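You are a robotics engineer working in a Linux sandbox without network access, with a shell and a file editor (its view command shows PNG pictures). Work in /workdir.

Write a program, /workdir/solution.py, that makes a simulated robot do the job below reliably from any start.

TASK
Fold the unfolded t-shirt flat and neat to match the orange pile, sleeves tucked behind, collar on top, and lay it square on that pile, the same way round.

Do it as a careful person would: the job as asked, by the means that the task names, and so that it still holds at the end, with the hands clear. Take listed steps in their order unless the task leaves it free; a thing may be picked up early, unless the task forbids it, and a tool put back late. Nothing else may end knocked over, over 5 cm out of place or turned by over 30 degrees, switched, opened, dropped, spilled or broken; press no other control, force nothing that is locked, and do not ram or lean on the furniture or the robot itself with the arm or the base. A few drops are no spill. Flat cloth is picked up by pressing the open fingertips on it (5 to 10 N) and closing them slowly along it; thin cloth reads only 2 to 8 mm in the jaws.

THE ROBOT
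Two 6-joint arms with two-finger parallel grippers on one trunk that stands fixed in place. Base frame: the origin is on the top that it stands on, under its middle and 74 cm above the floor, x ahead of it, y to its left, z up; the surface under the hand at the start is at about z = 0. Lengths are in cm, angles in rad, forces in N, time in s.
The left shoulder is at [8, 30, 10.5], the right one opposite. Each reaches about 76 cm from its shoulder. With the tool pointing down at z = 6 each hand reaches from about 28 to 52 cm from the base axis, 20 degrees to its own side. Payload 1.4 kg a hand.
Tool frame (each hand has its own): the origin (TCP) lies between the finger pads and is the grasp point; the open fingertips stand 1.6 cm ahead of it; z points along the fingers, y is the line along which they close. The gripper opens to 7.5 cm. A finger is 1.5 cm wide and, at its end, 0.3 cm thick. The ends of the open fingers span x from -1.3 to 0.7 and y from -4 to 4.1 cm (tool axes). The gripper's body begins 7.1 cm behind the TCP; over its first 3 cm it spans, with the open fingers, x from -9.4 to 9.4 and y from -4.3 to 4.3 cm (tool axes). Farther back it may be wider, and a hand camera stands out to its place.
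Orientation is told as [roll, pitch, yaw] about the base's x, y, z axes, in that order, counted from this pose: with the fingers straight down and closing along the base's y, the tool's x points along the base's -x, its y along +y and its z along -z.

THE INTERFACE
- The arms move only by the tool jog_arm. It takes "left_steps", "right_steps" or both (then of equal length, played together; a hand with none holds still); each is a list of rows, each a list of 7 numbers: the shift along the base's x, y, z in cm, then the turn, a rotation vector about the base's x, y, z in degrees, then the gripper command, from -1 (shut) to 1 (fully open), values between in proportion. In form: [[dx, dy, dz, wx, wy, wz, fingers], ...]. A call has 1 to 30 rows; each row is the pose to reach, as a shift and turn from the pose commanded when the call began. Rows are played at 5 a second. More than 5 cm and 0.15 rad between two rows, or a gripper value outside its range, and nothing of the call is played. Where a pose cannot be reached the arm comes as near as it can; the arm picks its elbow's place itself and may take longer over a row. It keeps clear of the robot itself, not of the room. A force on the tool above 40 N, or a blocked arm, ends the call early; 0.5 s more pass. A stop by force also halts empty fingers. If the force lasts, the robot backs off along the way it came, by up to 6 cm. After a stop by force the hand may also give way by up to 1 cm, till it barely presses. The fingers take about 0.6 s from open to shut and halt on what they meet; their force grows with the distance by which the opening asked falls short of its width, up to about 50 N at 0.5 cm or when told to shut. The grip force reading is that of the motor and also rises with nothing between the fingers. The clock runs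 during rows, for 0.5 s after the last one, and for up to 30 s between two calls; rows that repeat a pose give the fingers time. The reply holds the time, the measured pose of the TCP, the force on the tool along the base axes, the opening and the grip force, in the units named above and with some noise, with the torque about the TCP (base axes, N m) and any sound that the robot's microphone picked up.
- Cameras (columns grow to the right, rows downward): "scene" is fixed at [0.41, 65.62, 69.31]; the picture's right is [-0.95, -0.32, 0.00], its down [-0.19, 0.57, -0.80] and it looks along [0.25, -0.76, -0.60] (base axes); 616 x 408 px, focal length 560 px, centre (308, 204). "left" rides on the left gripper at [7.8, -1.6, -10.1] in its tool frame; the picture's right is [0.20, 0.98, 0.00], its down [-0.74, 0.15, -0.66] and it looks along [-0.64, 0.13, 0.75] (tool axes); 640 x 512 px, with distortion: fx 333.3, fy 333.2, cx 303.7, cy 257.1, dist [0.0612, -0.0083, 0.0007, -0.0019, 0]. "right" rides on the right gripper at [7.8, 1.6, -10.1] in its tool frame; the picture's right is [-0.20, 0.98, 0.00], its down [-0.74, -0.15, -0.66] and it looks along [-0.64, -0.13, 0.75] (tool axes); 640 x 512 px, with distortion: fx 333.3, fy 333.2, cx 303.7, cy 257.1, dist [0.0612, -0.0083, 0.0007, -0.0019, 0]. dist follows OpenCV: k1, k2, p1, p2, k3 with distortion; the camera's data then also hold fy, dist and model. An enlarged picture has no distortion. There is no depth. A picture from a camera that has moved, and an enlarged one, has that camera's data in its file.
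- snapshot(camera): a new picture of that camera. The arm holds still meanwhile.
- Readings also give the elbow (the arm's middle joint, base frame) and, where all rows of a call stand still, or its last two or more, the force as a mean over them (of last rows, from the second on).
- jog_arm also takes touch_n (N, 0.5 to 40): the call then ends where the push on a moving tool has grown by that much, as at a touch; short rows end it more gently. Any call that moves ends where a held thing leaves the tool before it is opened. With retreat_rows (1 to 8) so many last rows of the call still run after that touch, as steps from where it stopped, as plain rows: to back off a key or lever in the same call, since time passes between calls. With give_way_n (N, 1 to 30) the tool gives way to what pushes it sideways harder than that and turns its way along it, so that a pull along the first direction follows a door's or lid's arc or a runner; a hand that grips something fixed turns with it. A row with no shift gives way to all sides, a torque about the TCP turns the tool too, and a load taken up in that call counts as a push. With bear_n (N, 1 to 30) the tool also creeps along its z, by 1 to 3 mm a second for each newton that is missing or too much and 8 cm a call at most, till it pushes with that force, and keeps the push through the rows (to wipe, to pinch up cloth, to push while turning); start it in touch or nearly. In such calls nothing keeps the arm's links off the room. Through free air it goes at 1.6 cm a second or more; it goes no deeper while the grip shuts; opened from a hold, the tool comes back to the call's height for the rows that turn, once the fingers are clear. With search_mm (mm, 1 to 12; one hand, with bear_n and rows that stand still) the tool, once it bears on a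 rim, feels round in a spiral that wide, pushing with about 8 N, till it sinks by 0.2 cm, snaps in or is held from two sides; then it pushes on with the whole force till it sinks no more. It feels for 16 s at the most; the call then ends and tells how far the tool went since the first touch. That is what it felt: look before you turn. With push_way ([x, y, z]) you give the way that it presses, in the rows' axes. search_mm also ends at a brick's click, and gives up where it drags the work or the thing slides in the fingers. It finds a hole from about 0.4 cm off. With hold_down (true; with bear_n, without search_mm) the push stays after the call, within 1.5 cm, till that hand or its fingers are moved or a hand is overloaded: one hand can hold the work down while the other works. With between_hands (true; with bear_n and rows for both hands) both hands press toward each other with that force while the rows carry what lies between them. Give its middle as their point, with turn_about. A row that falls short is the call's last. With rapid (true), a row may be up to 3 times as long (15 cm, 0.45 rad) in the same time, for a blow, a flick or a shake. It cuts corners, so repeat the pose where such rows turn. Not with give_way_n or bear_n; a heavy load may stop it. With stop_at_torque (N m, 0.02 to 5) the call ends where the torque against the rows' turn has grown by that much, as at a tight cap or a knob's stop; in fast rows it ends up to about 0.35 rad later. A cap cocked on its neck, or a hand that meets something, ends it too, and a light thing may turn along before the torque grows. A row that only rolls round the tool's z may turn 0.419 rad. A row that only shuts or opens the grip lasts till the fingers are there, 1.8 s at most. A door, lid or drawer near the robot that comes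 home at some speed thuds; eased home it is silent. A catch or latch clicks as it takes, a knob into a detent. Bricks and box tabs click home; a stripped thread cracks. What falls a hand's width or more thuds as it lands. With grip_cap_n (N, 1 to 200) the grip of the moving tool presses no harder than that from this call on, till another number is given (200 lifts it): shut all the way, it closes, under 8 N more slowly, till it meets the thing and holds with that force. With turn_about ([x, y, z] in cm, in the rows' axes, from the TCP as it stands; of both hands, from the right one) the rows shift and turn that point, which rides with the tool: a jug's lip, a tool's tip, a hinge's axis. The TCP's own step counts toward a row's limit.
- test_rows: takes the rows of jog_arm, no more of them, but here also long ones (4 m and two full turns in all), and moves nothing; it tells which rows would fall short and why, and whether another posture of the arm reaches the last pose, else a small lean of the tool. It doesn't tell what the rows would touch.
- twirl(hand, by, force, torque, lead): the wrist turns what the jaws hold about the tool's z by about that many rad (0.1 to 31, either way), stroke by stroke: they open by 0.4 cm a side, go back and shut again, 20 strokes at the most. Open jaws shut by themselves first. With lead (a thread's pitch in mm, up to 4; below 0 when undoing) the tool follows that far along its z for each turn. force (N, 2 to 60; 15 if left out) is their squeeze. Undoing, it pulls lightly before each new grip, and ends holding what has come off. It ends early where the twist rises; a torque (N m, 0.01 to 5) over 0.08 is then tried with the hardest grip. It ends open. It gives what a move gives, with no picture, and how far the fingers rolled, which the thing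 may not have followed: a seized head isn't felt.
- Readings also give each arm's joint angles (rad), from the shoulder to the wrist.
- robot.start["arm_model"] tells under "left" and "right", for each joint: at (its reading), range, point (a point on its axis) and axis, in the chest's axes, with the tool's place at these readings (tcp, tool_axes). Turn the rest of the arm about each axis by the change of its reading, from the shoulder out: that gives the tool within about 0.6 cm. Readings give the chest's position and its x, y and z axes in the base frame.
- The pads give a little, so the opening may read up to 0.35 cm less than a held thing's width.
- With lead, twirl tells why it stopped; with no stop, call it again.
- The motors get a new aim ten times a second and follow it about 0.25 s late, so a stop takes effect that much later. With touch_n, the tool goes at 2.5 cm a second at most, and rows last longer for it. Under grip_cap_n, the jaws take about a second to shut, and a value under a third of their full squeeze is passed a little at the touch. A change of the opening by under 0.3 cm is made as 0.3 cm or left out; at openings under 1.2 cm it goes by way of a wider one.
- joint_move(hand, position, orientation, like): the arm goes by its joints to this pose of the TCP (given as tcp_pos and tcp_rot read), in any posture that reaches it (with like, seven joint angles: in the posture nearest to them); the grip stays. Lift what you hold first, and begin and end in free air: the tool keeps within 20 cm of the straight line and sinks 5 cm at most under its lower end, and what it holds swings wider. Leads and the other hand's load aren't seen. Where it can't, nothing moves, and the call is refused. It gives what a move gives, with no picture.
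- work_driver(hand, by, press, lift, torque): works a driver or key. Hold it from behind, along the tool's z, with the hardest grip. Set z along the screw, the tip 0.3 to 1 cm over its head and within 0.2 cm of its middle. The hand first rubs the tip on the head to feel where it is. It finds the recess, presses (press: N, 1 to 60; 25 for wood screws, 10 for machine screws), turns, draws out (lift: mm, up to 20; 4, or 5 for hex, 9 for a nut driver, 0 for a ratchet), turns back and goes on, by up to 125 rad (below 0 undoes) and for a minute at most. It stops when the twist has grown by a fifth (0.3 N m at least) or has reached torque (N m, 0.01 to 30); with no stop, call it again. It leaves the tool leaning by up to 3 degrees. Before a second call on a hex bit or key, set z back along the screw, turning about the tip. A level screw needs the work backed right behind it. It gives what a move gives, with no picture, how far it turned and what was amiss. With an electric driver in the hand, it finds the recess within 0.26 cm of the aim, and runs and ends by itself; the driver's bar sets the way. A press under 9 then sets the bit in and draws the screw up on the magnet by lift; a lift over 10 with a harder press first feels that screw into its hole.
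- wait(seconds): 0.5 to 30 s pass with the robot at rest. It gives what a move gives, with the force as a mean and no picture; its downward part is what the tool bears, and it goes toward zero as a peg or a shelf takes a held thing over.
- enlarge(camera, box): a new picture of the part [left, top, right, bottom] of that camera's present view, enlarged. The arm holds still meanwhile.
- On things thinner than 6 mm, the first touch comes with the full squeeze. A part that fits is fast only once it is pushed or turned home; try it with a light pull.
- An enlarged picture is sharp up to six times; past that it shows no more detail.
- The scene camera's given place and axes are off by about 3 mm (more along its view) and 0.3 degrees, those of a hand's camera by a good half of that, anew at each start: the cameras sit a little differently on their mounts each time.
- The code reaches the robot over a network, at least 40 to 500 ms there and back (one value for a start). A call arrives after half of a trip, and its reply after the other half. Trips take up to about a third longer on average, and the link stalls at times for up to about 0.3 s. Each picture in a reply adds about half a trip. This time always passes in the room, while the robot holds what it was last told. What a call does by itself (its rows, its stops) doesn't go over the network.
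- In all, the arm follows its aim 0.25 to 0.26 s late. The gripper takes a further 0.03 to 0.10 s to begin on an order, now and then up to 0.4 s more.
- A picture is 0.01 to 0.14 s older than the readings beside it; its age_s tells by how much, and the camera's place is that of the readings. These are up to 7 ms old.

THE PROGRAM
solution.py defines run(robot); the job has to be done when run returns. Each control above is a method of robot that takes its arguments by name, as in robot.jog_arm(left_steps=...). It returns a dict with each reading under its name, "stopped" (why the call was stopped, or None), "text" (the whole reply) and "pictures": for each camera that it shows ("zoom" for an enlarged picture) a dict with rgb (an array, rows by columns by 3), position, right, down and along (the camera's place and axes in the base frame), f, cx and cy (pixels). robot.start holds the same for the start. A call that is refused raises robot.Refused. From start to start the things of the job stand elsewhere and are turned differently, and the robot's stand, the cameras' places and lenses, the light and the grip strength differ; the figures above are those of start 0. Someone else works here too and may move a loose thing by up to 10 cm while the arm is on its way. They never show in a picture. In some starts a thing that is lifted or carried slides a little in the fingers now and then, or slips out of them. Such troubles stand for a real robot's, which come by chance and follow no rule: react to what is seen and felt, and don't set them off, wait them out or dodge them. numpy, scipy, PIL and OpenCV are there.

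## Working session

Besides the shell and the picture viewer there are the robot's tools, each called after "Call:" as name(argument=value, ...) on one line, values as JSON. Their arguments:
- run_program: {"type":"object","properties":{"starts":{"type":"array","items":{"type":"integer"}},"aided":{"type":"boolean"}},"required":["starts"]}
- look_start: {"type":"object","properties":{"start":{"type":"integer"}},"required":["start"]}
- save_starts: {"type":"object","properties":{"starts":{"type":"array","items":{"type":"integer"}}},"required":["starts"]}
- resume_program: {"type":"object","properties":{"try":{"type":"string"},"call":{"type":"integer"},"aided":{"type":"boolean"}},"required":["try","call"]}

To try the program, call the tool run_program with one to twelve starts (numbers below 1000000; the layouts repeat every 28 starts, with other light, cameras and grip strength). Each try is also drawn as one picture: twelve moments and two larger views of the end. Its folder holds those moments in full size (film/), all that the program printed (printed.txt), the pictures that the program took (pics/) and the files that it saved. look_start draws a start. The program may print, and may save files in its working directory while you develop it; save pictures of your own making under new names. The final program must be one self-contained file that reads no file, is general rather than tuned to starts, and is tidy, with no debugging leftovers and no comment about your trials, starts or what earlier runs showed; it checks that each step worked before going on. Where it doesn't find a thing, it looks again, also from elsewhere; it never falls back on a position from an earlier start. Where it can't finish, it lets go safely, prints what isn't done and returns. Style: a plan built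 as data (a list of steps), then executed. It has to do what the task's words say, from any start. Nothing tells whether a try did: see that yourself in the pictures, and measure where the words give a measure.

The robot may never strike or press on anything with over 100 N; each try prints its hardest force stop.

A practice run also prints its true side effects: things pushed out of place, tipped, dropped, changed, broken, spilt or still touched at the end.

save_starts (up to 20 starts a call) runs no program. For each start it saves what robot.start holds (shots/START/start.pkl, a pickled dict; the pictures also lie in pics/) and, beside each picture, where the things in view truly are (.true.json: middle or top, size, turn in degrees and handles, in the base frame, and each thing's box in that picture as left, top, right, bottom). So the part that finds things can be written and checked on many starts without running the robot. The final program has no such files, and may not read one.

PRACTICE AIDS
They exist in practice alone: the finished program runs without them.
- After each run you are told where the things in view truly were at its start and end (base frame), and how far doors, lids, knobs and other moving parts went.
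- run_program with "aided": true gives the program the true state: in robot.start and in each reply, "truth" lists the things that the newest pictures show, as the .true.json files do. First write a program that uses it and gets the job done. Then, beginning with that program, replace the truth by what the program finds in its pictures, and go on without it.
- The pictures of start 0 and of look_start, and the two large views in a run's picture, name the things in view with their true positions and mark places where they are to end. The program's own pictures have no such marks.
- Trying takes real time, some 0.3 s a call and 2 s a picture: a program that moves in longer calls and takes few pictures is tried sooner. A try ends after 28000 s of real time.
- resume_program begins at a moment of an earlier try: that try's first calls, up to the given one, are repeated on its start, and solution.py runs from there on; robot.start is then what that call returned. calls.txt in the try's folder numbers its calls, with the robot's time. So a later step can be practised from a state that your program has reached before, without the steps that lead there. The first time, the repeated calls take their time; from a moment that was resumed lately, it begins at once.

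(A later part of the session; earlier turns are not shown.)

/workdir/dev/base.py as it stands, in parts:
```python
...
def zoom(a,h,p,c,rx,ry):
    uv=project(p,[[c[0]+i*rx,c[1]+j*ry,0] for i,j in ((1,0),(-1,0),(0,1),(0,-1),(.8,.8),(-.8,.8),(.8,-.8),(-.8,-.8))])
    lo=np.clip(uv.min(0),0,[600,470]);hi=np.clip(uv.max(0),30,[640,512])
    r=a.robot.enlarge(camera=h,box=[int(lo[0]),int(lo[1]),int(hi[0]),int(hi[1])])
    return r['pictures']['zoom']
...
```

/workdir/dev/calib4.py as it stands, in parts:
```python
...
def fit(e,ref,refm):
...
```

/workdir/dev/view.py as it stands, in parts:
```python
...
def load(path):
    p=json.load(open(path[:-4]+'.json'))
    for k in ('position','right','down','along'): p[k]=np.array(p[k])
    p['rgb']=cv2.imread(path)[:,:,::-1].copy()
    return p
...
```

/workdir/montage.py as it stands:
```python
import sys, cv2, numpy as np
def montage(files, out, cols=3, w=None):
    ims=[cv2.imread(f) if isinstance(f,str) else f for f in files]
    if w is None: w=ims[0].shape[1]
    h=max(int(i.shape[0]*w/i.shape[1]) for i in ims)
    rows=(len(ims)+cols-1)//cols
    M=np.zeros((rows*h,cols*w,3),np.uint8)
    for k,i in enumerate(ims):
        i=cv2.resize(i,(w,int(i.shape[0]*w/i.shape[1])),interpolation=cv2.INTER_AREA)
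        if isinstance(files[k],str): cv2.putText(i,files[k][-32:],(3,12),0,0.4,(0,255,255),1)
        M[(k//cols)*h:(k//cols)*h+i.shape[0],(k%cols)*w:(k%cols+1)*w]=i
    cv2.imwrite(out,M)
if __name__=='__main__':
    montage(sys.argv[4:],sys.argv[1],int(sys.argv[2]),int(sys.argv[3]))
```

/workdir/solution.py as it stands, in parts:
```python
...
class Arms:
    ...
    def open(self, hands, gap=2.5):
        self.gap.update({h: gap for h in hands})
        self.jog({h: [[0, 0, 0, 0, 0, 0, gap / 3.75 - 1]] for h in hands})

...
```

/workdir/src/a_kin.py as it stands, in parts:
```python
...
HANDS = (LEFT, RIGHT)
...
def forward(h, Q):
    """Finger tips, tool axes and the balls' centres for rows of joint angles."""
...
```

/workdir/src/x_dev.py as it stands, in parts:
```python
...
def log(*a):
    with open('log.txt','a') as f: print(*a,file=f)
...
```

Call:
resume_program(try="runs/035_start27", call=166, aided=true)

```text
start 27: the program ran to its end; ended at 322 s after 30 calls; force stops 0; side effects: class tee is still touched; picture: runs/036_start27/film.png
truly, at the start (base frame, cm): orange t-shirt middle [20.2, -8.1, 3.9], its own corners (two of the hem, then the upper outer ends) [[21.4, -2.8, 0.5], [22.0, -9.3, 0.6], [23.6, -16.1, 0.5], [15.0, -2.1, 0.5]], the middle of its top edge [21.6, -13.5, 4.5], 17% lying open; red napkin middle [43.3, -31.1, 2.0], its own corners [[35.5, -36.4, 2.3], [51.3, -37.0, 0.7], [51.2, -24.7, 0.5], [35.8, -24.8, 1.0]], 24% lying open; napkin tub middle [43.3, -24.5, 3.0], turned -90.0 degrees; green napkin middle [43.4, -17.8, 2.0], its own corners [[36.3, -26.6, 0.6], [50.9, -25.8, 0.6], [51.2, -12.2, 0.7], [35.4, -12.8, 0.5]], 27% lying open; laundry tub middle [20.6, -8.0, 3.5], turned -81.0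 degrees
truly, at the end (base frame, cm): orange t-shirt middle [40.4, 25.5, 0.8], its own corners (two of the hem, then the upper outer ends) [[60.3, 28.4, 2.4], [58.7, 22.5, 1.9], [35.8, 27.6, 3.4], [32.8, 26.5, 2.6]], the middle of its top edge [21.9, 28.1, 0.2], 51% lying open; green napkin middle [43.4, -17.8, 2.0], its own corners [[36.3, -26.6, 0.6], [50.9, -25.8, 0.6], [51.2, -12.2, 0.7], [35.4, -12.8, 0.5]], 27% lying open; napkin tub middle [43.3, -24.5, 3.0], turned -90.0 degrees; red napkin middle [43.3, -31.1, 2.0], its own corners [[35.5, -36.4, 2.3], [51.3, -37.0, 0.7], [51.2, -24.7, 0.5], [35.8, -24.8, 1.0]], 24% lying open; laundry tub middle [20.6, -8.0, 3.5], turned -81.0 degrees
```

```bash
cd /workdir; R=$(ls -d runs/* | tail -1); grep -B2 RESULT $R/log.txt | cut -c1-170; python3 montage.py /tmp/m.png 4 470 $(ls $R/pics/*.png | grep -v scene)
```

```text
t=283.7 real 5/2.1 l tip [22.  27.7  0.1] err [-0.   0.1 -0.8] q [-0.4 -0.3  2.5  0.9  0.  -1.2] F [-0.8, -2.0, 6.9] gap 3.49 0.2
t=286.0 real 7/2.3 l tip [21.8 27.8 -0. ] err [-0.1  0.1 -0.1] q [-0.4 -0.3  2.5  0.9  0.  -1.2] F [0.4, -3.3, 9.2] gap 0.0 38.9
RESULT [22, 27.6] 0 3.5 8 8 3 0.0
--
t=291.1 real 6/2.2 l tip [23.5 27.4  0.1] err [-0.1  0.  -0.7] q [-0.4 -0.2  2.5  0.9  0.  -1.2] F [0.9, -0.6, 9.0] gap 3.49 0.1
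t=298.0 real 24/6.9 l tip [23.5 27.6 -0. ] err [ 0.   0.2 -0.1] q [-0.4 -0.2  2.5  0.9  0.  -1.2] F [-0.1, -0.5, 10.3] gap 0.11 1.0
RESULT [23.5, 27.6] 0 3.5 8 8 3 0.11
--
t=304.0 real 7/2.2 l tip [50.1 26.  -0.1] err [ 0.   0.1 -0.9] q [-0.2  0.7  1.2  1.2  0.  -1.4] F [1.0, -0.6, 8.2] gap 2.99 0.1
t=309.6 real 22/5.6 l tip [49.7 26.1 -0.2] err [-0.4  0.1 -0.1] q [-0.2  0.7  1.2  1.2  0.  -1.4] F [-0.1, -1.7, 9.9] gap 0.0 1.3
RESULT [50, 26] 0 3 8 8 1 0.0
--
t=316.6 real 8/2.1 l tip [43.8 25.9  0.2] err [-0.2 -0.  -0.7] q [-0.1  0.6  1.4  1.1  0.   0.1] F [1.4, 0.6, 11.8] gap 2.99 0.0
t=320.5 real 15/3.9 l tip [43.7 25.9  0.2] err [-0.1 -0.1  0. ] q [-0.1  0.7  1.4  1.1 -0.   0.1] F [-2.3, 0.3, 10.2] gap 0.29 49.5
RESULT [44, 26] 90 3 8 8 6 0.29
```

View /tmp/m.png

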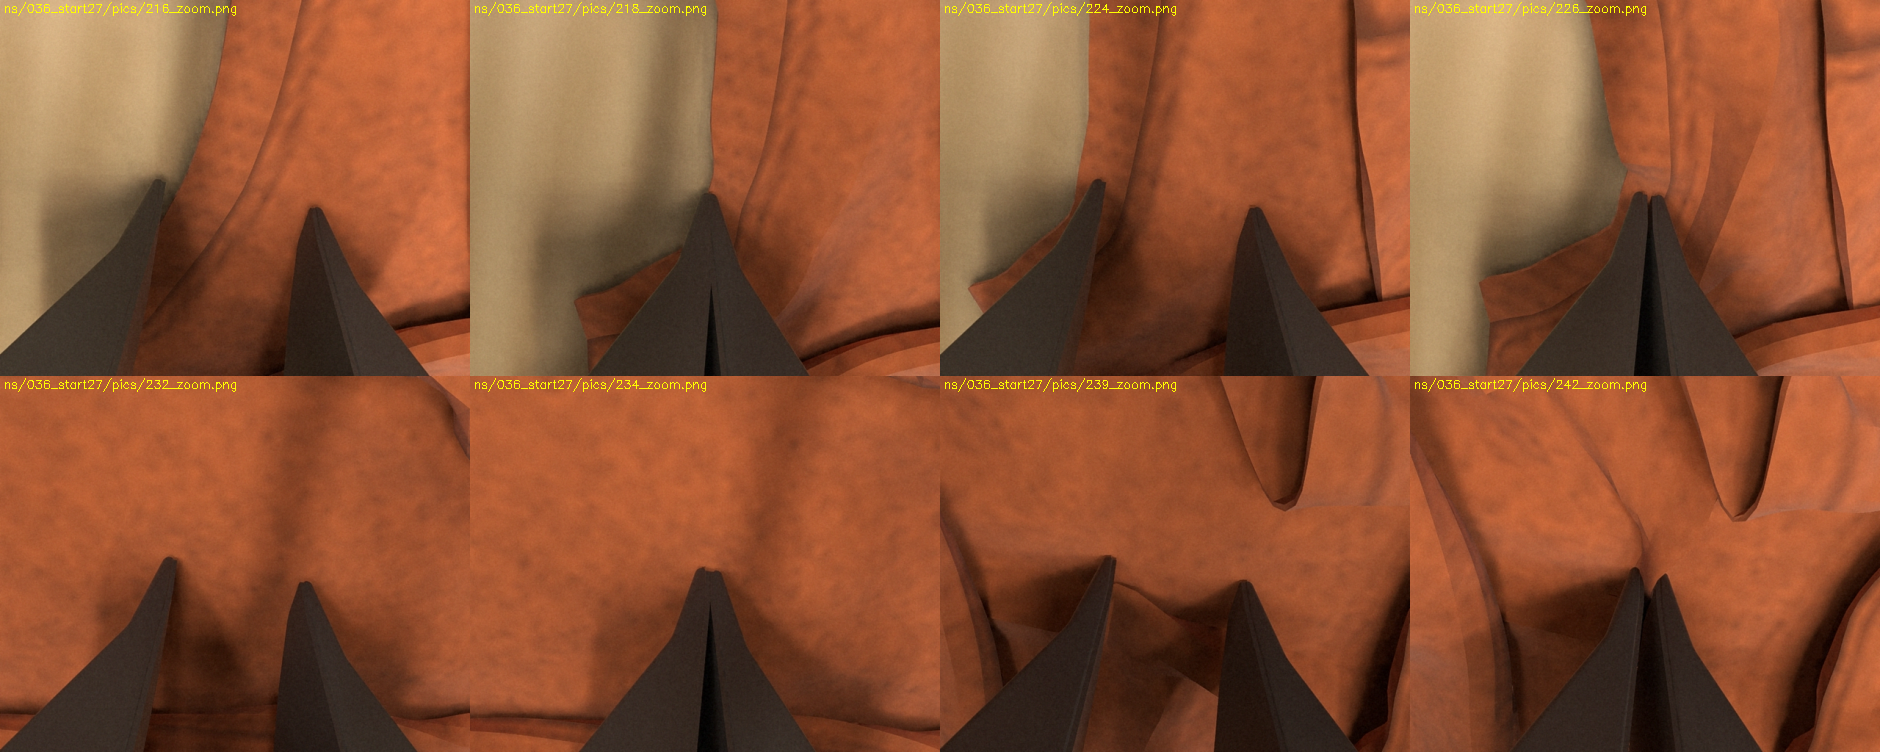

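```bash
cd /workdir; ls runs/*/fit.pkl runs/*/log.pkl; python3 - <<'E'
import pickle,glob,numpy as np
from scipy.spatial.transform import Rotation as Rot
np.set_printoptions(suppress=True,linewidth=200)
for f in glob.glob('runs/*/fit.pkl'):
    print(f)
    for h,q,R,r in pickle.load(open(f,'rb')):
        W=R@Rot.from_euler('z',q[5]).as_matrix()
        print(h[0],q.round(1),round(r[0],2),'wrist',(W.T@r[1][:3]).round(1),'tr',r[1][3:].round(1),'tr wrist',(W.T@r[1][3:]).round(1),'sd',r[2].round(1))
E
sed -n '/^def run/,$p' $(dirname $(ls runs/*/fit.pkl | head -1))/solution.py
```

```text
runs/011_start1/log.pkl
runs/011_start17/log.pkl
runs/011_start9/log.pkl
runs/012_start18/fit.pkl
runs/012_start18/log.pkl
runs/012_start2/fit.pkl
runs/012_start2/log.pkl
runs/012_start27/log.pkl
runs/012_start2/fit.pkl
l [-0.4 -0.2  1.2  1.5 -0.5  2. ] 0.88 wrist [-1.7 -0.3  1.8] tr [-0.7 -0.8 -0.1] tr wrist [ 0.3 -1.   0.3] sd [0. 0. 0. 0. 0. 0.]
l [ 0.  -0.3  1.3  1.5 -0.5  2. ] 0.87 wrist [-1.2 -0.3  1.3] tr [-0.4 -0.   0.1] tr wrist [ 0.3 -0.2 -0.3] sd [0. 0. 0. 0. 0. 0.]
l [-0.2  0.1  1.1  1.4 -0.2  2. ] 0.87 wrist [-1.1 -0.1  1.3] tr [-0.3 -0.   0.2] tr wrist [ 0.2 -0.2 -0.2] sd [0. 0. 0. 0. 0. 0.]
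l [ 0.2  0.1  1.1  1.4 -0.2  1.9] 0.84 wrist [-0.7 -0.5  1.1] tr [-0.7 -0.   0.1] tr wrist [ 0.6  0.  -0.4] sd [0. 0. 0. 0. 0. 0.]
l [-0.2  0.   1.6  1.4 -0.   1.2] 0.83 wrist [-1.1 -0.6  1.7] tr [-0.5  0.1  0.2] tr wrist [ 0.5 -0.1 -0.3] sd [0. 0. 0. 0. 0. 0.]
l [-0.3  0.2  1.4  1.4 -0.  -0. ] 0.92 wrist [-2.  -0.7  1.3] tr [-0.5 -0.6  0.2] tr wrist [ 0.3 -0.7 -0.2] sd [0. 0. 0. 0. 0. 0.]
l [-0.4  0.3  1.2  1.2 -0.  -0. ] 0.91 wrist [-1.9 -0.5  1.4] tr [-0.5 -0.   0.1] tr wrist [ 0.3 -0.2 -0.3] sd [0. 0. 0. 0. 0. 0.]
l [-0.6 -0.2  1.5  1.2 -0.  -0. ] 0.87 wrist [-1.7 -0.5  1.9] tr [-0.5  0.2 -0. ] tr wrist [ 0.4 -0.2 -0.3] sd [0. 0. 0. 0. 0. 0.]
l [-0.9  0.1  1.6  1.5  0.  -0. ] 0.88 wrist [-2.5 -0.6  1.4] tr [-0.1 -0.5  0.1] tr wrist [-0.3 -0.4 -0.1] sd [0. 0. 0. 0. 0. 0.]
l [-0.7  0.4  1.1  1.3  0.  -0.5] 0.82 wrist [-2.3 -0.3  1.5] tr [-0.3 -0.   0.2] tr wrist [ 0.2 -0.2 -0.2] sd [0. 0. 0. 0. 0. 0.]
l [-0.7  0.4  1.4  1.1  0.  -0.9] 0.82 wrist [-1.9 -0.4  1.6] tr [-0.3 -0.   0.3] tr wrist [ 0.1 -0.2 -0.4] sd [0. 0. 0. 0. 0. 0.]
l [-0.5  0.3  1.5  1.1  0.  -1.5] 0.84 wrist [-1.9 -0.6  1.4] tr [-0.2  0.1  0.4] tr wrist [ 0.1 -0.  -0.5] sd [0. 0. 0. 0. 0. 0.]
l [-1.7 -0.   1.2  1.5  0.6 -2. ] 0.82 wrist [-1.2  0.2  1.7] tr [-0.1 -0.3  0.7] tr wrist [-0.7  0.2 -0.4] sd [0. 0. 0. 0. 0. 0.]
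l [-1.  -0.1  1.3  1.5  0.5 -2. ] 0.87 wrist [-1.8 -0.8  1.6] tr [-0.5  0.   0.5] tr wrist [-0.  -0.1 -0.7] sd [0. 0. 0. 0. 0. 0.]
r [ 0.5 -0.2  1.5  1.3 -0.  -0. ] 0.93 wrist [ 2.8  0.7 -4.4] tr [-0.3 -0.   0.1] tr wrist [ 0.2  0.1 -0.2] sd [0. 0. 0. 0. 0. 0.]
r [ 0.6 -0.2  1.5  1.2 -0.1  0.9] 0.92 wrist [ 2.5  0.5 -4.5] tr [ 0.1 -0.   0.2] tr wrist [-0.2 -0.1 -0.1] sd [0. 0. 0. 0. 0. 0.]
r [ 0.6 -0.1  1.5  0.9 -0.   0. ] 0.91 wrist [ 2.4  1.  -4.2] tr [-0.1 -0.5  0. ] tr wrist [ 0.2 -0.3 -0.4] sd [0. 0. 0. 0. 0. 0.]
r [ 0.8  0.3  1.1  1.2 -0.  -0. ] 0.91 wrist [ 2.8  0.8 -4.7] tr [-0.  -0.4 -0.2] tr wrist [ 0.3 -0.2  0. ] sd [0. 0. 0. 0. 0. 0.]
r [ 0.8 -0.1  1.9  0.3 -0.  -0. ] 0.89 wrist [ 2.2  1.1 -4.5] tr [-0.3 -0.1 -0.3] tr wrist [ 0.4  0.2 -0. ] sd [0. 0. 0. 0. 0. 0.]
r [ 0.8  0.5  1.   1.3 -0.   1.1] 0.89 wrist [ 2.8  0.7 -4.5] tr [ 0.3 -0.8  0.2] tr wrist [ 0.3 -0.7 -0.3] sd [0. 0. 0. 0. 0. 0.]
r [ 0.6  0.5  1.   1.3  0.  -1.1] 0.88 wrist [ 2.9  1.  -4.7] tr [-0.4 -0.2 -0.2] tr wrist [0.5 0.  0.1] sd [0. 0. 0. 0. 0. 0.]
r [ 0.2 -0.2  1.3  1.4  0.4 -2. ] 0.88 wrist [ 2.7  1.1 -4.2] tr [-0.2  0.6 -0.6] tr wrist [0.4 0.4 0.7] sd [0. 0. 0. 0. 0. 0.]
r [ 0.3 -0.1  1.1  1.4  0.4 -2. ] 0.9 wrist [ 2.5  1.1 -4. ] tr [-0.1  0.3 -0.7] tr wrist [0.5 0.1 0.6] sd [0. 0. 0. 0. 0. 0.]
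r [ 1.5 -0.1  1.2  1.4 -0.7  2. ] 0.87 wrist [ 2.8  0.5 -5.4] tr [-0.2  0.3  0.3] tr wrist [-0.4  0.1 -0.2] sd [0. 0. 0. 0. 0. 0.]
runs/012_start18/fit.pkl
l [-0.4 -0.2  1.2  1.5 -0.5  2. ] 0.75 wrist [-0.5  0.8 -0.8] tr [ 0.3 -0.4  0.3] tr wrist [-0.5 -0.2  0.1] sd [0. 0. 0. 0. 0. 0.]
l [ 0.  -0.3  1.4  1.4 -0.5  2. ] 0.72 wrist [-0.2  0.1 -0.8] tr [-0.  -0.   0.2] tr wrist [-0.1 -0.1 -0.1] sd [0. 0. 0. 0. 0. 0.]
l [-0.2  0.1  1.1  1.4 -0.2  1.9] 0.56 wrist [ 0.   0.7 -1. ] tr [ 0.4 -0.5  0.3] tr wrist [-0.6 -0.4  0.1] sd [0. 0. 0. 0. 0. 0.]
l [ 0.2  0.1  1.1  1.4 -0.2  1.9] 0.71 wrist [ 0.1  0.7 -1.1] tr [ 0.5 -0.5  0.3] tr wrist [-0.5 -0.6  0. ] sd [0. 0. 0. 0. 0. 0.]
l [-0.2  0.   1.6  1.4 -0.   1.2] 0.62 wrist [-0.6 -0.  -1.1] tr [ 0.1 -0.7 -0.1] tr wrist [-0.2 -0.6  0.1] sd [0. 0. 0. 0. 0. 0.]
l [-0.3  0.2  1.4  1.4 -0.   0. ] 0.76 wrist [-0.   0.3 -0.5] tr [ 0.  -0.1 -0.1] tr wrist [-0.  -0.1  0.1] sd [0. 0. 0. 0. 0. 0.]
l [-0.4  0.3  1.2  1.2 -0.   0. ] 0.86 wrist [-0.6  0.1 -0.5] tr [ 0.1 -0.1 -0.5] tr wrist [ 0.  -0.   0.5] sd [0. 0. 0. 0. 0. 0.]
l [-0.6 -0.2  1.5  1.2 -0.  -0. ] 0.85 wrist [-0.5  1.2 -0.4] tr [-0.4 -0.2  0.2] tr wrist [-0.  -0.4 -0.3] sd [0. 0. 0. 0. 0. 0.]
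l [-0.9  0.1  1.6  1.5 -0.  -0. ] 0.71 wrist [-0.8  1.2 -1.2] tr [0.  0.4 0.3] tr wrist [ 0.3  0.3 -0.3] sd [0. 0. 0. 0. 0. 0.]
l [-0.7  0.4  1.2  1.3  0.  -0.5] 0.72 wrist [-2.2  1.3 -1.4] tr [-0.3 -0.3 -0.2] tr wrist [ 0.1 -0.5  0.1] sd [0. 0. 0. 0. 0. 0.]
l [-0.6  0.4  1.4  1.1  0.  -1. ] 0.75 wrist [-0.3  1.3 -0.5] tr [ 0.2 -0.3 -0. ] tr wrist [-0.3 -0.1  0.1] sd [0. 0. 0. 0. 0. 0.]
l [-0.5  0.3  1.5  1.1  0.  -1.5] 0.7 wrist [-0.2  1.  -0.7] tr [ 0.3 -0.6 -0.1] tr wrist [-0.5 -0.4  0.2] sd [0. 0. 0. 0. 0. 0.]
l [-1.7 -0.   1.2  1.4  0.6 -2. ] 0.79 wrist [-0.7  1.1  1.2] tr [-0.1 -0.2 -0.3] tr wrist [ 0.  -0.3  0.3] sd [0. 0. 0. 0. 0. 0.]
l [-1.  -0.1  1.3  1.5  0.5 -2. ] 0.78 wrist [-1.2  0.6  0.5] tr [-0.2 -0.1 -0. ] tr wrist [ 0.1 -0.2 -0.1] sd [0. 0. 0. 0. 0. 0.]
r [ 0.5 -0.2  1.5  1.3  0.   0. ] 0.81 wrist [ 1.3 -0.3  1.3] tr [-0.5 -0.2 -0.1] tr wrist [ 0.5  0.1 -0.3] sd [0. 0. 0. 0. 0. 0.]
r [ 0.6 -0.2  1.5  1.2 -0.1  0.9] 0.75 wrist [1.  0.4 1.4] tr [-0.3 -0.8  0.6] tr wrist [ 0.2 -0.6 -0.8] sd [0. 0. 0. 0. 0. 0.]
r [ 0.6 -0.1  1.5  0.9  0.   0. ] 0.67 wrist [1.1 0.7 1.4] tr [-0.5 -0.3  0.5] tr wrist [-0.1  0.1 -0.8] sd [0. 0. 0. 0. 0. 0.]
r [ 0.8  0.3  1.1  1.2 -0.   0. ] 0.73 wrist [0.8 0.6 1.4] tr [-0.2 -0.2  0.2] tr wrist [ 0.2 -0.  -0.4] sd [0. 0. 0. 0. 0. 0.]
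r [ 0.8 -0.1  1.9  0.3 -0.  -0. ] 0.82 wrist [1.4 0.9 1.3] tr [-0.7 -0.4  0.3] tr wrist [ 0.2  0.2 -0.8] sd [0. 0. 0. 0. 0. 0.]
r [ 0.8  0.5  1.   1.3 -0.   1.1] 0.68 wrist [0.9 0.8 1.3] tr [ 0.3 -0.8  0.2] tr wrist [ 0.3 -0.8 -0.3] sd [0. 0. 0. 0. 0. 0.]
r [ 0.6  0.5  1.   1.3  0.  -1.1] 0.78 wrist [1.3 0.1 1.5] tr [ 0.1  0.3 -0.2] tr wrist [-0.2  0.1  0.3] sd [0. 0. 0. 0. 0. 0.]
r [ 0.2 -0.2  1.3  1.4  0.4 -2. ] 0.78 wrist [ 0.  -0.5  1.1] tr [ 0.  -0.5  0.5] tr wrist [-0.2 -0.2 -0.6] sd [0. 0. 0. 0. 0. 0.]
r [ 0.3 -0.   1.1  1.4  0.4 -2. ] 0.79 wrist [ 0.3 -0.1  1.5] tr [ 0.3 -0.7  0.6] tr wrist [-0.4 -0.6 -0.7] sd [0. 0. 0. 0. 0. 0.]
r [ 1.6 -0.1  1.2  1.5 -0.7  2. ] 0.72 wrist [0.8 0.1 0.9] tr [-0.  -0.7  0.3] tr wrist [ 0.4 -0.4 -0.5] sd [0. 0. 0. 0. 0. 0.]
def run(robot):
    a=Arms(robot)
    L='left';Rr='right'
    LOG=[]
    def shot(h):
        r=robot.snapshot(camera=h)
        LOG.append(dict(hand=h,pic=r['pictures'][h],truth=r['truth'],last={k:v for k,v in a.last.items() if k not in('pictures','truth')}))
    a.go(left=aim(L,[30,50,38],60),right=aim(Rr,[38,-32,38],60),joint=True)
    shot('scene')
    for b in ([0,0,330,220],[286,0,616,220],[0,188,330,408],[286,188,616,408]):
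        LOG.append(dict(hand='zoom',pic=robot.enlarge(camera='scene',box=b)['pictures']['zoom']))
    P=[view_pose(L,np.array(c,float),r,r,sign=s) for c,r,s in [((30,-10),22,1),((38,10),28,1),((38,10),15,1),((45,25),15,1)]]
    P+=[aim(L,p,l,s) for p,l,s in [((35,20,18),10,80),((35,20,18),10,0),((42,15,18),20,0),((30,12,28),40,0),((36,8,28),60,0),((22,10,16),0,0),((38,5,18),20,-30),((42,8,14),20,-60),((45,15,12),15,-90)]]
    P+=[view_pose(L,np.array(c,float),r,r,sign=s) for c,r,s in [((30,-10),22,-1),((38,10),22,-1)]]
    for p in P:
        a.go(left=p,joint=True,hold=1,speed=22);shot(L)
    a.go(left=aim(L,[38,35,28],30),joint=True)
    P=[aim(Rr,p,l,s) for p,l,s in [((30,-18,28),35,0),((34,-18,28),35,60),((36,-8,28),50,0),((36,0,22),30,0),((36,0,22),60,0),((40,0,18),20,70),((40,-2,20),20,-70)]]
    P+=[view_pose(Rr,np.array(c,float),r,r,sign=s) for c,r,s in [((32,-5),22,-1),((38,5),22,-1),((38,0),22,1)]]
    for p in P:
        a.go(right=p,joint=True,hold=1,speed=22);shot(Rr)
    pickle.dump(LOG,open('log.pkl','wb'))
```

```bash
cd /workdir; python3 - <<'E'
import sys,glob;sys.path[:0]=['dev','src']
from view import *
np.set_printoptions(suppress=True,linewidth=200)
C=np.array([[.202,.979,0],[-.738,.152,-.657],[-.643,.133,.754]])
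for f in sorted(glob.glob('runs/034_start27/pics/*left.png'))[::2]+sorted(glob.glob('runs/036_start27/pics/*zoom.png')):
    p=load(f);R=np.array([p['right'],p['down'],p['along']]).T@C
    print(f,'tilt y',np.degrees(R[2,1]).round(1),'tilt x',np.degrees(R[2,0]).round(1),p['cx'],p['cy'],p['f'])
E
cat runs/036_start27/pics/216_zoom.json; cat runs/034_start27/pics/147_left.json;  python3 dev/calib4.py runs/012_start27 | head -14
```

```text
runs/034_start27/pics/147_left.png tilt y -0.2 tilt x 0.5 303.7 257.1 333.3
runs/034_start27/pics/158_left.png tilt y -0.5 tilt x -13.3 303.7 257.1 333.3
runs/034_start27/pics/170_left.png tilt y 0.6 tilt x 0.9 303.7 257.1 333.3
runs/034_start27/pics/188_left.png tilt y -0.1 tilt x -16.0 303.7 257.1 333.3
runs/036_start27/pics/216_zoom.png tilt y -0.0 tilt x 0.3 316.1 390.9 798.2
runs/036_start27/pics/218_zoom.png tilt y -0.4 tilt x 0.7 316.1 390.9 798.2
runs/036_start27/pics/224_zoom.png tilt y -0.0 tilt x 0.1 316.1 390.9 798.2
runs/036_start27/pics/226_zoom.png tilt y -0.1 tilt x 0.6 316.1 390.9 798.2
runs/036_start27/pics/232_zoom.png tilt y 0.3 tilt x 0.3 316.1 390.9 798.2
runs/036_start27/pics/234_zoom.png tilt y -0.7 tilt x 0.6 316.1 390.9 798.2
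runs/036_start27/pics/239_zoom.png tilt y 0.1 tilt x 0.4 316.1 390.9 798.2
runs/036_start27/pics/242_zoom.png tilt y -0.2 tilt x 0.5 316.1 390.9 798.2
{"position": [20.23, 35.32, 11.75], "right": [0.9774, 0.2115, 0.0009], "down": [0.1595, -0.74, 0.6534], "along": [0.1389, -0.6385, -0.7569], "f": 798.2, "cx": 316.1, "cy": 390.9, "age_s": 0.104}{"position": [25.72, 45.75, 11.94], "right": [-0.2104, 0.9776, -0.0022], "down": [0.7423, 0.1612, 0.6504], "along": [0.6362, 0.1352, -0.7596], "f": 333.3, "cx": 303.7, "cy": 257.1, "fy": 333.2, "dist": [0.0612, -0.0083, 0.0007, -0.0019, 0], "model": "radial", "age_s": 0.089}l [-0.35 -0.18  1.17  1.46 -0.47  1.97] 0.61 rot [-1.2 -4.3  3.1] tool [ 5.5 -0.2  0.1] tr [-1.6 -0.  -0.1] sd [0. 0. 0. 0. 0. 0.]
l [ 0.02 -0.31  1.34  1.45 -0.49  1.97] 0.44 rot [ 0.8 -4.9  3.3] tool [ 6.  -0.3  0.4] tr [-0.2 -0.1  0.5] sd [0. 0. 0. 0. 0. 0.]
l [-0.24  0.09  1.12  1.45 -0.19  1.94] 0.80 rot [-2.7 -3.3  2.6] tool [ 4.   2.  -2.3] tr [-0.8  0.4  1.5] sd [0. 0. 0. 0. 0. 0.]
l [ 0.18  0.15  1.08  1.45 -0.16  1.94] 0.63 rot [ 0.2 -3.1  2.5] tool [ 3.5  0.5 -1.9] tr [-0.4  0.   1.3] sd [0. 0. 0. 0. 0. 0.]
l [-0.18  0.04  1.58  1.36 -0.02  1.25] 0.72 rot [-0.2 -5.1  3.1] tool [ 4.5 -2.8 -2.8] tr [-0.7 -0.3  0.8] sd [0. 0. 0. 0. 0. 0.]
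l [-0.33  0.17  1.41  1.39 -0.    0.  ] 0.88 rot [-1.3 -5.2  2.9] tool [-0.9 -5.3 -2.7] tr [-1.  -0.5  0.4] sd [0. 0. 0. 0. 0. 0.]
l [-0.4   0.33  1.22  1.25  0.    0.  ] 0.90 rot [-2.1 -5.3  2.6] tool [-1.  -5.7 -2.5] tr [-1.1 -0.4  0.2] sd [0. 0. 0. 0. 0. 0.]
l [-0.65 -0.22  1.49  1.17  0.    0.  ] 0.90 rot [-4.4 -4.2  1.5] tool [-0.2 -6.  -1.8] tr [-0.8 -0.  -0.2] sd [0. 0. 0. 0. 0. 0.]
l [-0.9   0.11  1.57  1.46  0.01 -0.  ] 0.69 rot [-0.8 -4.   4.8] tool [-2.7 -3.  -4.8] tr [-1.3 -0.   0. ] sd [0. 0. 0. 0. 0. 0.]
l [-0.72  0.38  1.15  1.26  0.02 -0.47] 0.82 rot [-3.8 -4.1  1.9] tool [-3.  -4.7 -1.9] tr [-1.3 -0.   0. ] sd [0. 0. 0. 0. 0. 0.]
l [-0.65  0.35  1.38  1.06  0.03 -0.95] 0.75 rot [-4.4 -3.7  0.7] tool [-3.9 -4.  -1.3] tr [-1.3  0.3  0.6] sd [0. 0. 0. 0. 0. 0.]
l [-0.49  0.33  1.49  1.06  0.03 -1.45] 0.73 rot [-3.3 -3.2  2. ] tool [-4.1 -1.4 -2.5] tr [-1.1 -0.1  1.1] sd [0. 0. 0. 0. 0. 0.]
l [-1.69 -0.05  1.16  1.45  0.63 -1.97] 0.59 rot [-6.7  4.3  1.3] tool [-4.6 -0.5 -6.6] tr [-0.6 -0.3  0.8] sd [0. 0. 0. 0. 0. 0.]
l [-1.04 -0.08  1.3   1.45  0.51 -1.97] 0.43 rot [-6.5 -2.6  1.9] tool [-4.6  1.9 -5.3] tr [-0.2 -0.1  0.6] sd [0. 0. 0. 0. 0. 0.]Traceback (most recent call last):
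  File "/workdir/dev/calib4.py", line 60, in <module>
    print(h[0],q.round(2),f'{r[0]:.2f}','rot',r[1][:3].round(1),'tool',(R.T@r[1][:3]).round(1),'tr',r[1][3:].round(1),'sd',r[2].round(1),flush=True)
    ~~~~~^^^^^^^^^^^^^^^^^^^^^^^^^^^^^^^^^^^^^^^^^^^^^^^^^^^^^^^^^^^^^^^^^^^^^^^^^^^^^^^^^^^^^^^^^^^^^^^^^^^^^^^^^^^^^^^^^^^^^^^^^^^^^^^^^^^^^^^^^^^
BrokenPipeError: [Errno 32] Broken pipe
Exception ignored on flushing sys.stdout:
BrokenPipeError: [Errno 32] Broken pipe
```

```bash
cd /workdir
python3 - <<'E'
import pickle,cv2,numpy as np
ims=[]
for s in (27,2):
    L=pickle.load(open(f'runs/012_start{s}/log.pkl','rb'))
    for i in (5,6,8,12):
        p=L[i]['pic'];im=p['rgb'][:,:,::-1].copy();cv2.putText(im,str(np.round(p['position']))+str(np.round(p['along'],2)),(5,500),0,.6,(0,255,255));ims.append(cv2.resize(im,(470,376)))
cv2.imwrite('/tmp/m.png',np.vstack([np.hstack(ims[:4]),np.hstack(ims[4:])]))
E
```

```text
(no output)
```

View /tmp/m.png

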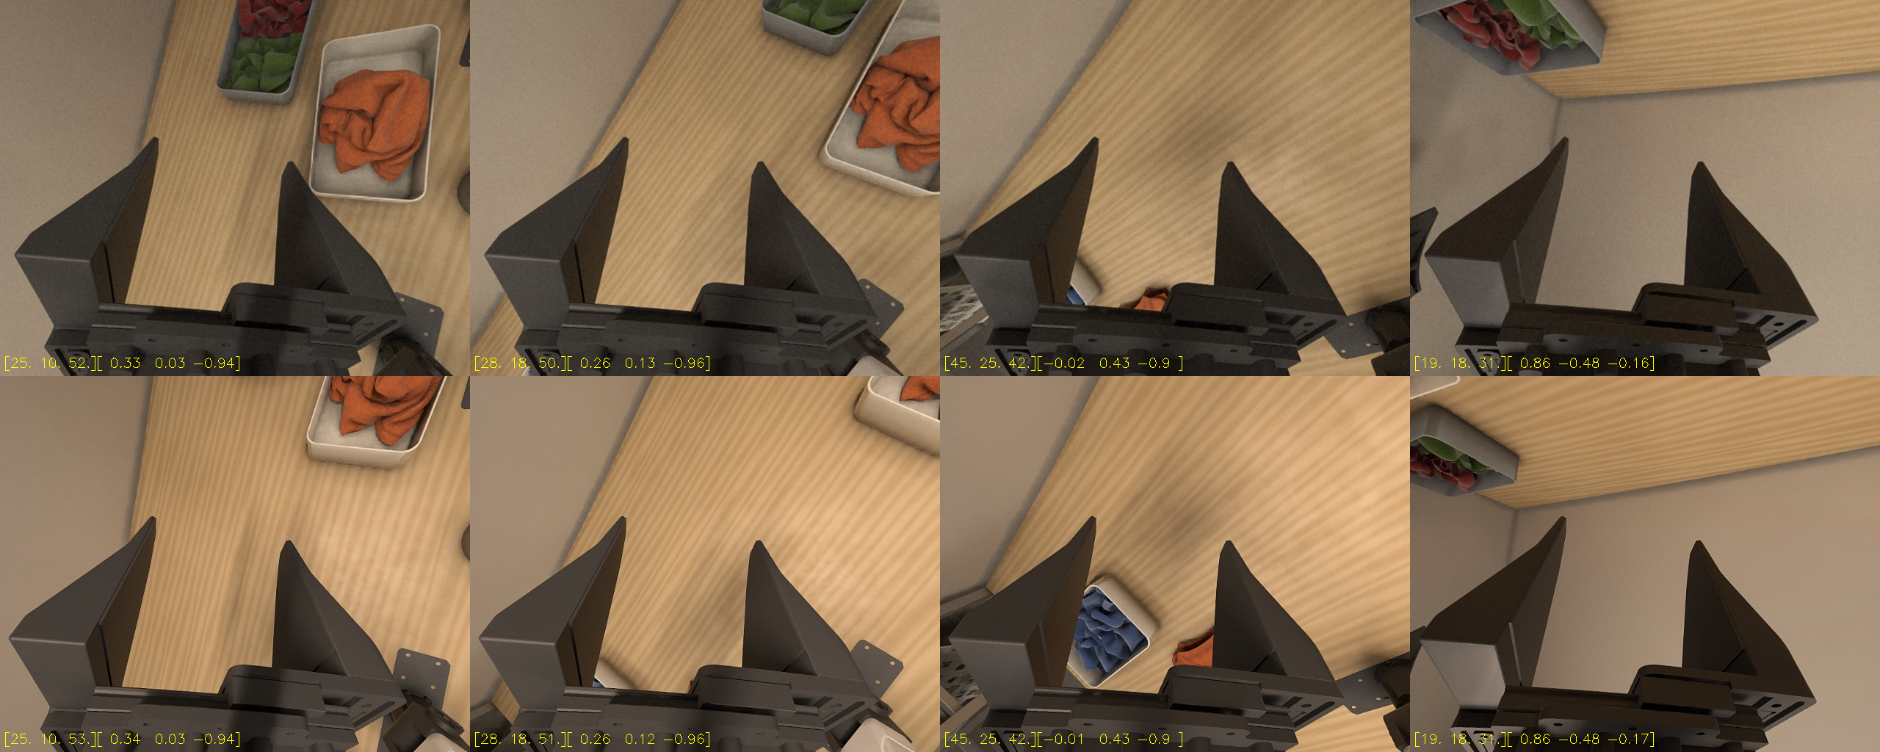

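```bash
cd /workdir; timeout 500 python3 dev/calib4.py runs/012_start27 > /dev/null; cat > /tmp/t.py <<'E'
import pickle,glob,sys;sys.path[:0]=['/workdir/src']
from a_kin import *
np.set_printoptions(suppress=True,linewidth=200)
for f in glob.glob('runs/*/fit.pkl'):
  for H in HANDS:
    D=[(q,R,r[1]) for h,q,R,r in pickle.load(open(f,'rb')) if h==H and r[0]>.7]
    Q=np.array([d[0] for d in D]);t0,R0,_=forward(H,Q);X=np.array([d[2] for d in D])
    Rt=Rot.from_rotvec(X[:,:3],degrees=True).as_matrix()@R0;tcp=t0-1.6*R0[:,:,2]+X[:,3:]
    W=R0@Rot.from_euler('z',Q[:,5:]).as_matrix()
    def err(t,R): return np.c_[Rot.from_matrix(Rt@R.transpose(0,2,1)).as_rotvec(degrees=True),tcp-(t-1.6*R[:,:,2])]
    def joint(x): t,R,_=forward(H,Q+x[:6]);return err(t,R)
    def wrist(x):
        R=W@Rot.from_rotvec(x[:3]).as_matrix()@W.transpose(0,2,1)@R0;return err(t0+W@x[3:6]*10+1.6*(R-R0)[:,:,2],R)
    def jt(x): t,R,_=forward(H,Q+x[:6]);return err(t+R@x[6:9]*10,R)
    def jw(x): t,R,_=forward(H,Q+x[:6]);return err(t+W@x[6:9]*10,R)
    for m in (joint,wrist,jt,jw):
        r=least_squares(lambda x:np.r_[(m(x)*[1,1,1,2,2,2]).ravel(),x*3],np.zeros(9))
        print(f[5:16],H,len(Q),m.__name__,np.sqrt((m(r.x)**2).mean(0)).round(2),np.degrees(r.x[:6]).round(1),(r.x[6:]*10).round(1))
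E
python3 /tmp/t.py
```

```text
012_start2/ left 14 joint [0.54 0.34 0.21 0.2  0.38 0.15] [-1.2 -0.7  0.4 -0.1  2.  -0.4] [0. 0. 0.]
012_start2/ left 14 wrist [0.44 0.33 0.18 0.2  0.34 0.26] [-1.6 -0.4  1.5  0.9 -1.3 -1.6] [0. 0. 0.]
012_start2/ left 14 jt [0.54 0.33 0.21 0.21 0.38 0.11] [-1.2 -0.7  0.6 -0.3  2.  -0.4] [ 0.1 -0.  -0.1]
012_start2/ left 14 jw [0.47 0.31 0.18 0.18 0.36 0.17] [-0.4 -0.4 -0.1  0.   1.8 -1.1] [ 0.2 -0.5 -0. ]
012_start2/ right 10 joint [0.31 0.19 0.16 0.19 0.42 0.16] [ 1.5  0.3 -0.3  0.9 -3.3  3.3] [0. 0. 0.]
012_start2/ right 10 wrist [0.2  0.34 0.26 0.2  0.37 0.31] [ 2.6  0.9 -4.5  1.3 -0.3  0.1] [0. 0. 0.]
012_start2/ right 10 jt [0.28 0.17 0.17 0.16 0.37 0.2 ] [ 1.4  0.5 -0.5  0.9 -3.3  3.4] [ 0.2  0.1 -0.1]
012_start2/ right 10 jw [0.18 0.19 0.13 0.17 0.33 0.13] [ 0.4 -0.2  0.3  0.7 -2.9  4.2] [-0.2  0.7  0.1]
012_start27 left 8 joint [0.51 0.78 0.73 0.19 0.22 0.61] [-0.9 -6.5  7.5 -6.1  0.6  3.2] [0. 0. 0.]
012_start27 left 8 wrist [0.53 0.72 0.65 0.21 0.26 0.48] [-0.2 -5.2 -2.2  3.6 -3.2 -4.6] [0. 0. 0.]
012_start27 left 8 jt [0.51 0.77 0.73 0.23 0.23 0.49] [-0.9 -5.6  9.4 -8.9  0.6  3.1] [ 0.2 -0.1 -1.4]
012_start27 left 8 jw [0.53 0.76 0.73 0.19 0.13 0.33] [-0.5 -0.6  2.2 -6.9  0.5  2.8] [ 2.5 -0.3 -1.5]
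012_start27 right 10 joint [0.38 0.4  0.48 0.24 0.36 0.43] [ 0.7  2.  -2.9  4.4 -1.4 -0.4] [0. 0. 0.]
012_start27 right 10 wrist [0.57 0.78 0.96 0.31 0.32 0.38] [ 1.1  3.5 -0.3  3.3  0.3 -0.3] [0. 0. 0.]
012_start27 right 10 jt [0.38 0.4  0.48 0.19 0.31 0.4 ] [ 0.6  2.1 -2.1  3.6 -1.3 -0.2] [-0.   0.2 -0.4]
012_start27 right 10 jw [0.37 0.4  0.48 0.22 0.3  0.37] [ 0.6  0.1  0.6  3.  -1.4 -0.3] [-0.9  0.1 -0.2]
012_start18 left 11 joint [0.63 0.52 0.51 0.21 0.24 0.27] [-0.4  1.1 -1.5  1.3  0.7  0.9] [0. 0. 0.]
012_start18 left 11 wrist [0.7  0.47 0.59 0.23 0.24 0.22] [-0.6  0.8 -0.5 -0.4 -1.1  0.2] [0. 0. 0.]
012_start18 left 11 jt [0.63 0.52 0.51 0.21 0.23 0.26] [-0.4  1.2 -1.5  1.3  0.7  0.9] [ 0.1 -0.  -0. ]
012_start18 left 11 jw [0.56 0.46 0.51 0.21 0.26 0.2 ] [ 0.4  1.1 -1.6  1.5  0.5  0.2] [-0.  -0.5  0.1]
012_start18 right 8 joint [0.49 0.36 0.31 0.31 0.31 0.33] [ 0.  -0.2 -0.5  0.9 -0.9 -1.4] [0. 0. 0.]
012_start18 right 8 wrist [0.49 0.35 0.31 0.29 0.32 0.32] [ 0.9  0.2  1.3  0.5 -1.  -2.7] [0. 0. 0.]
012_start18 right 8 jt [0.46 0.36 0.31 0.14 0.19 0.32] [-0.2  0.1  0.3 -0.1 -0.8 -1.2] [ 0.2  0.2 -0.6]
012_start18 right 8 jw [0.46 0.36 0.31 0.21 0.3  0.31] [-0.2 -0.   0.4 -0.2 -0.8 -1.2] [ 0.   0.1 -0.6]
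```

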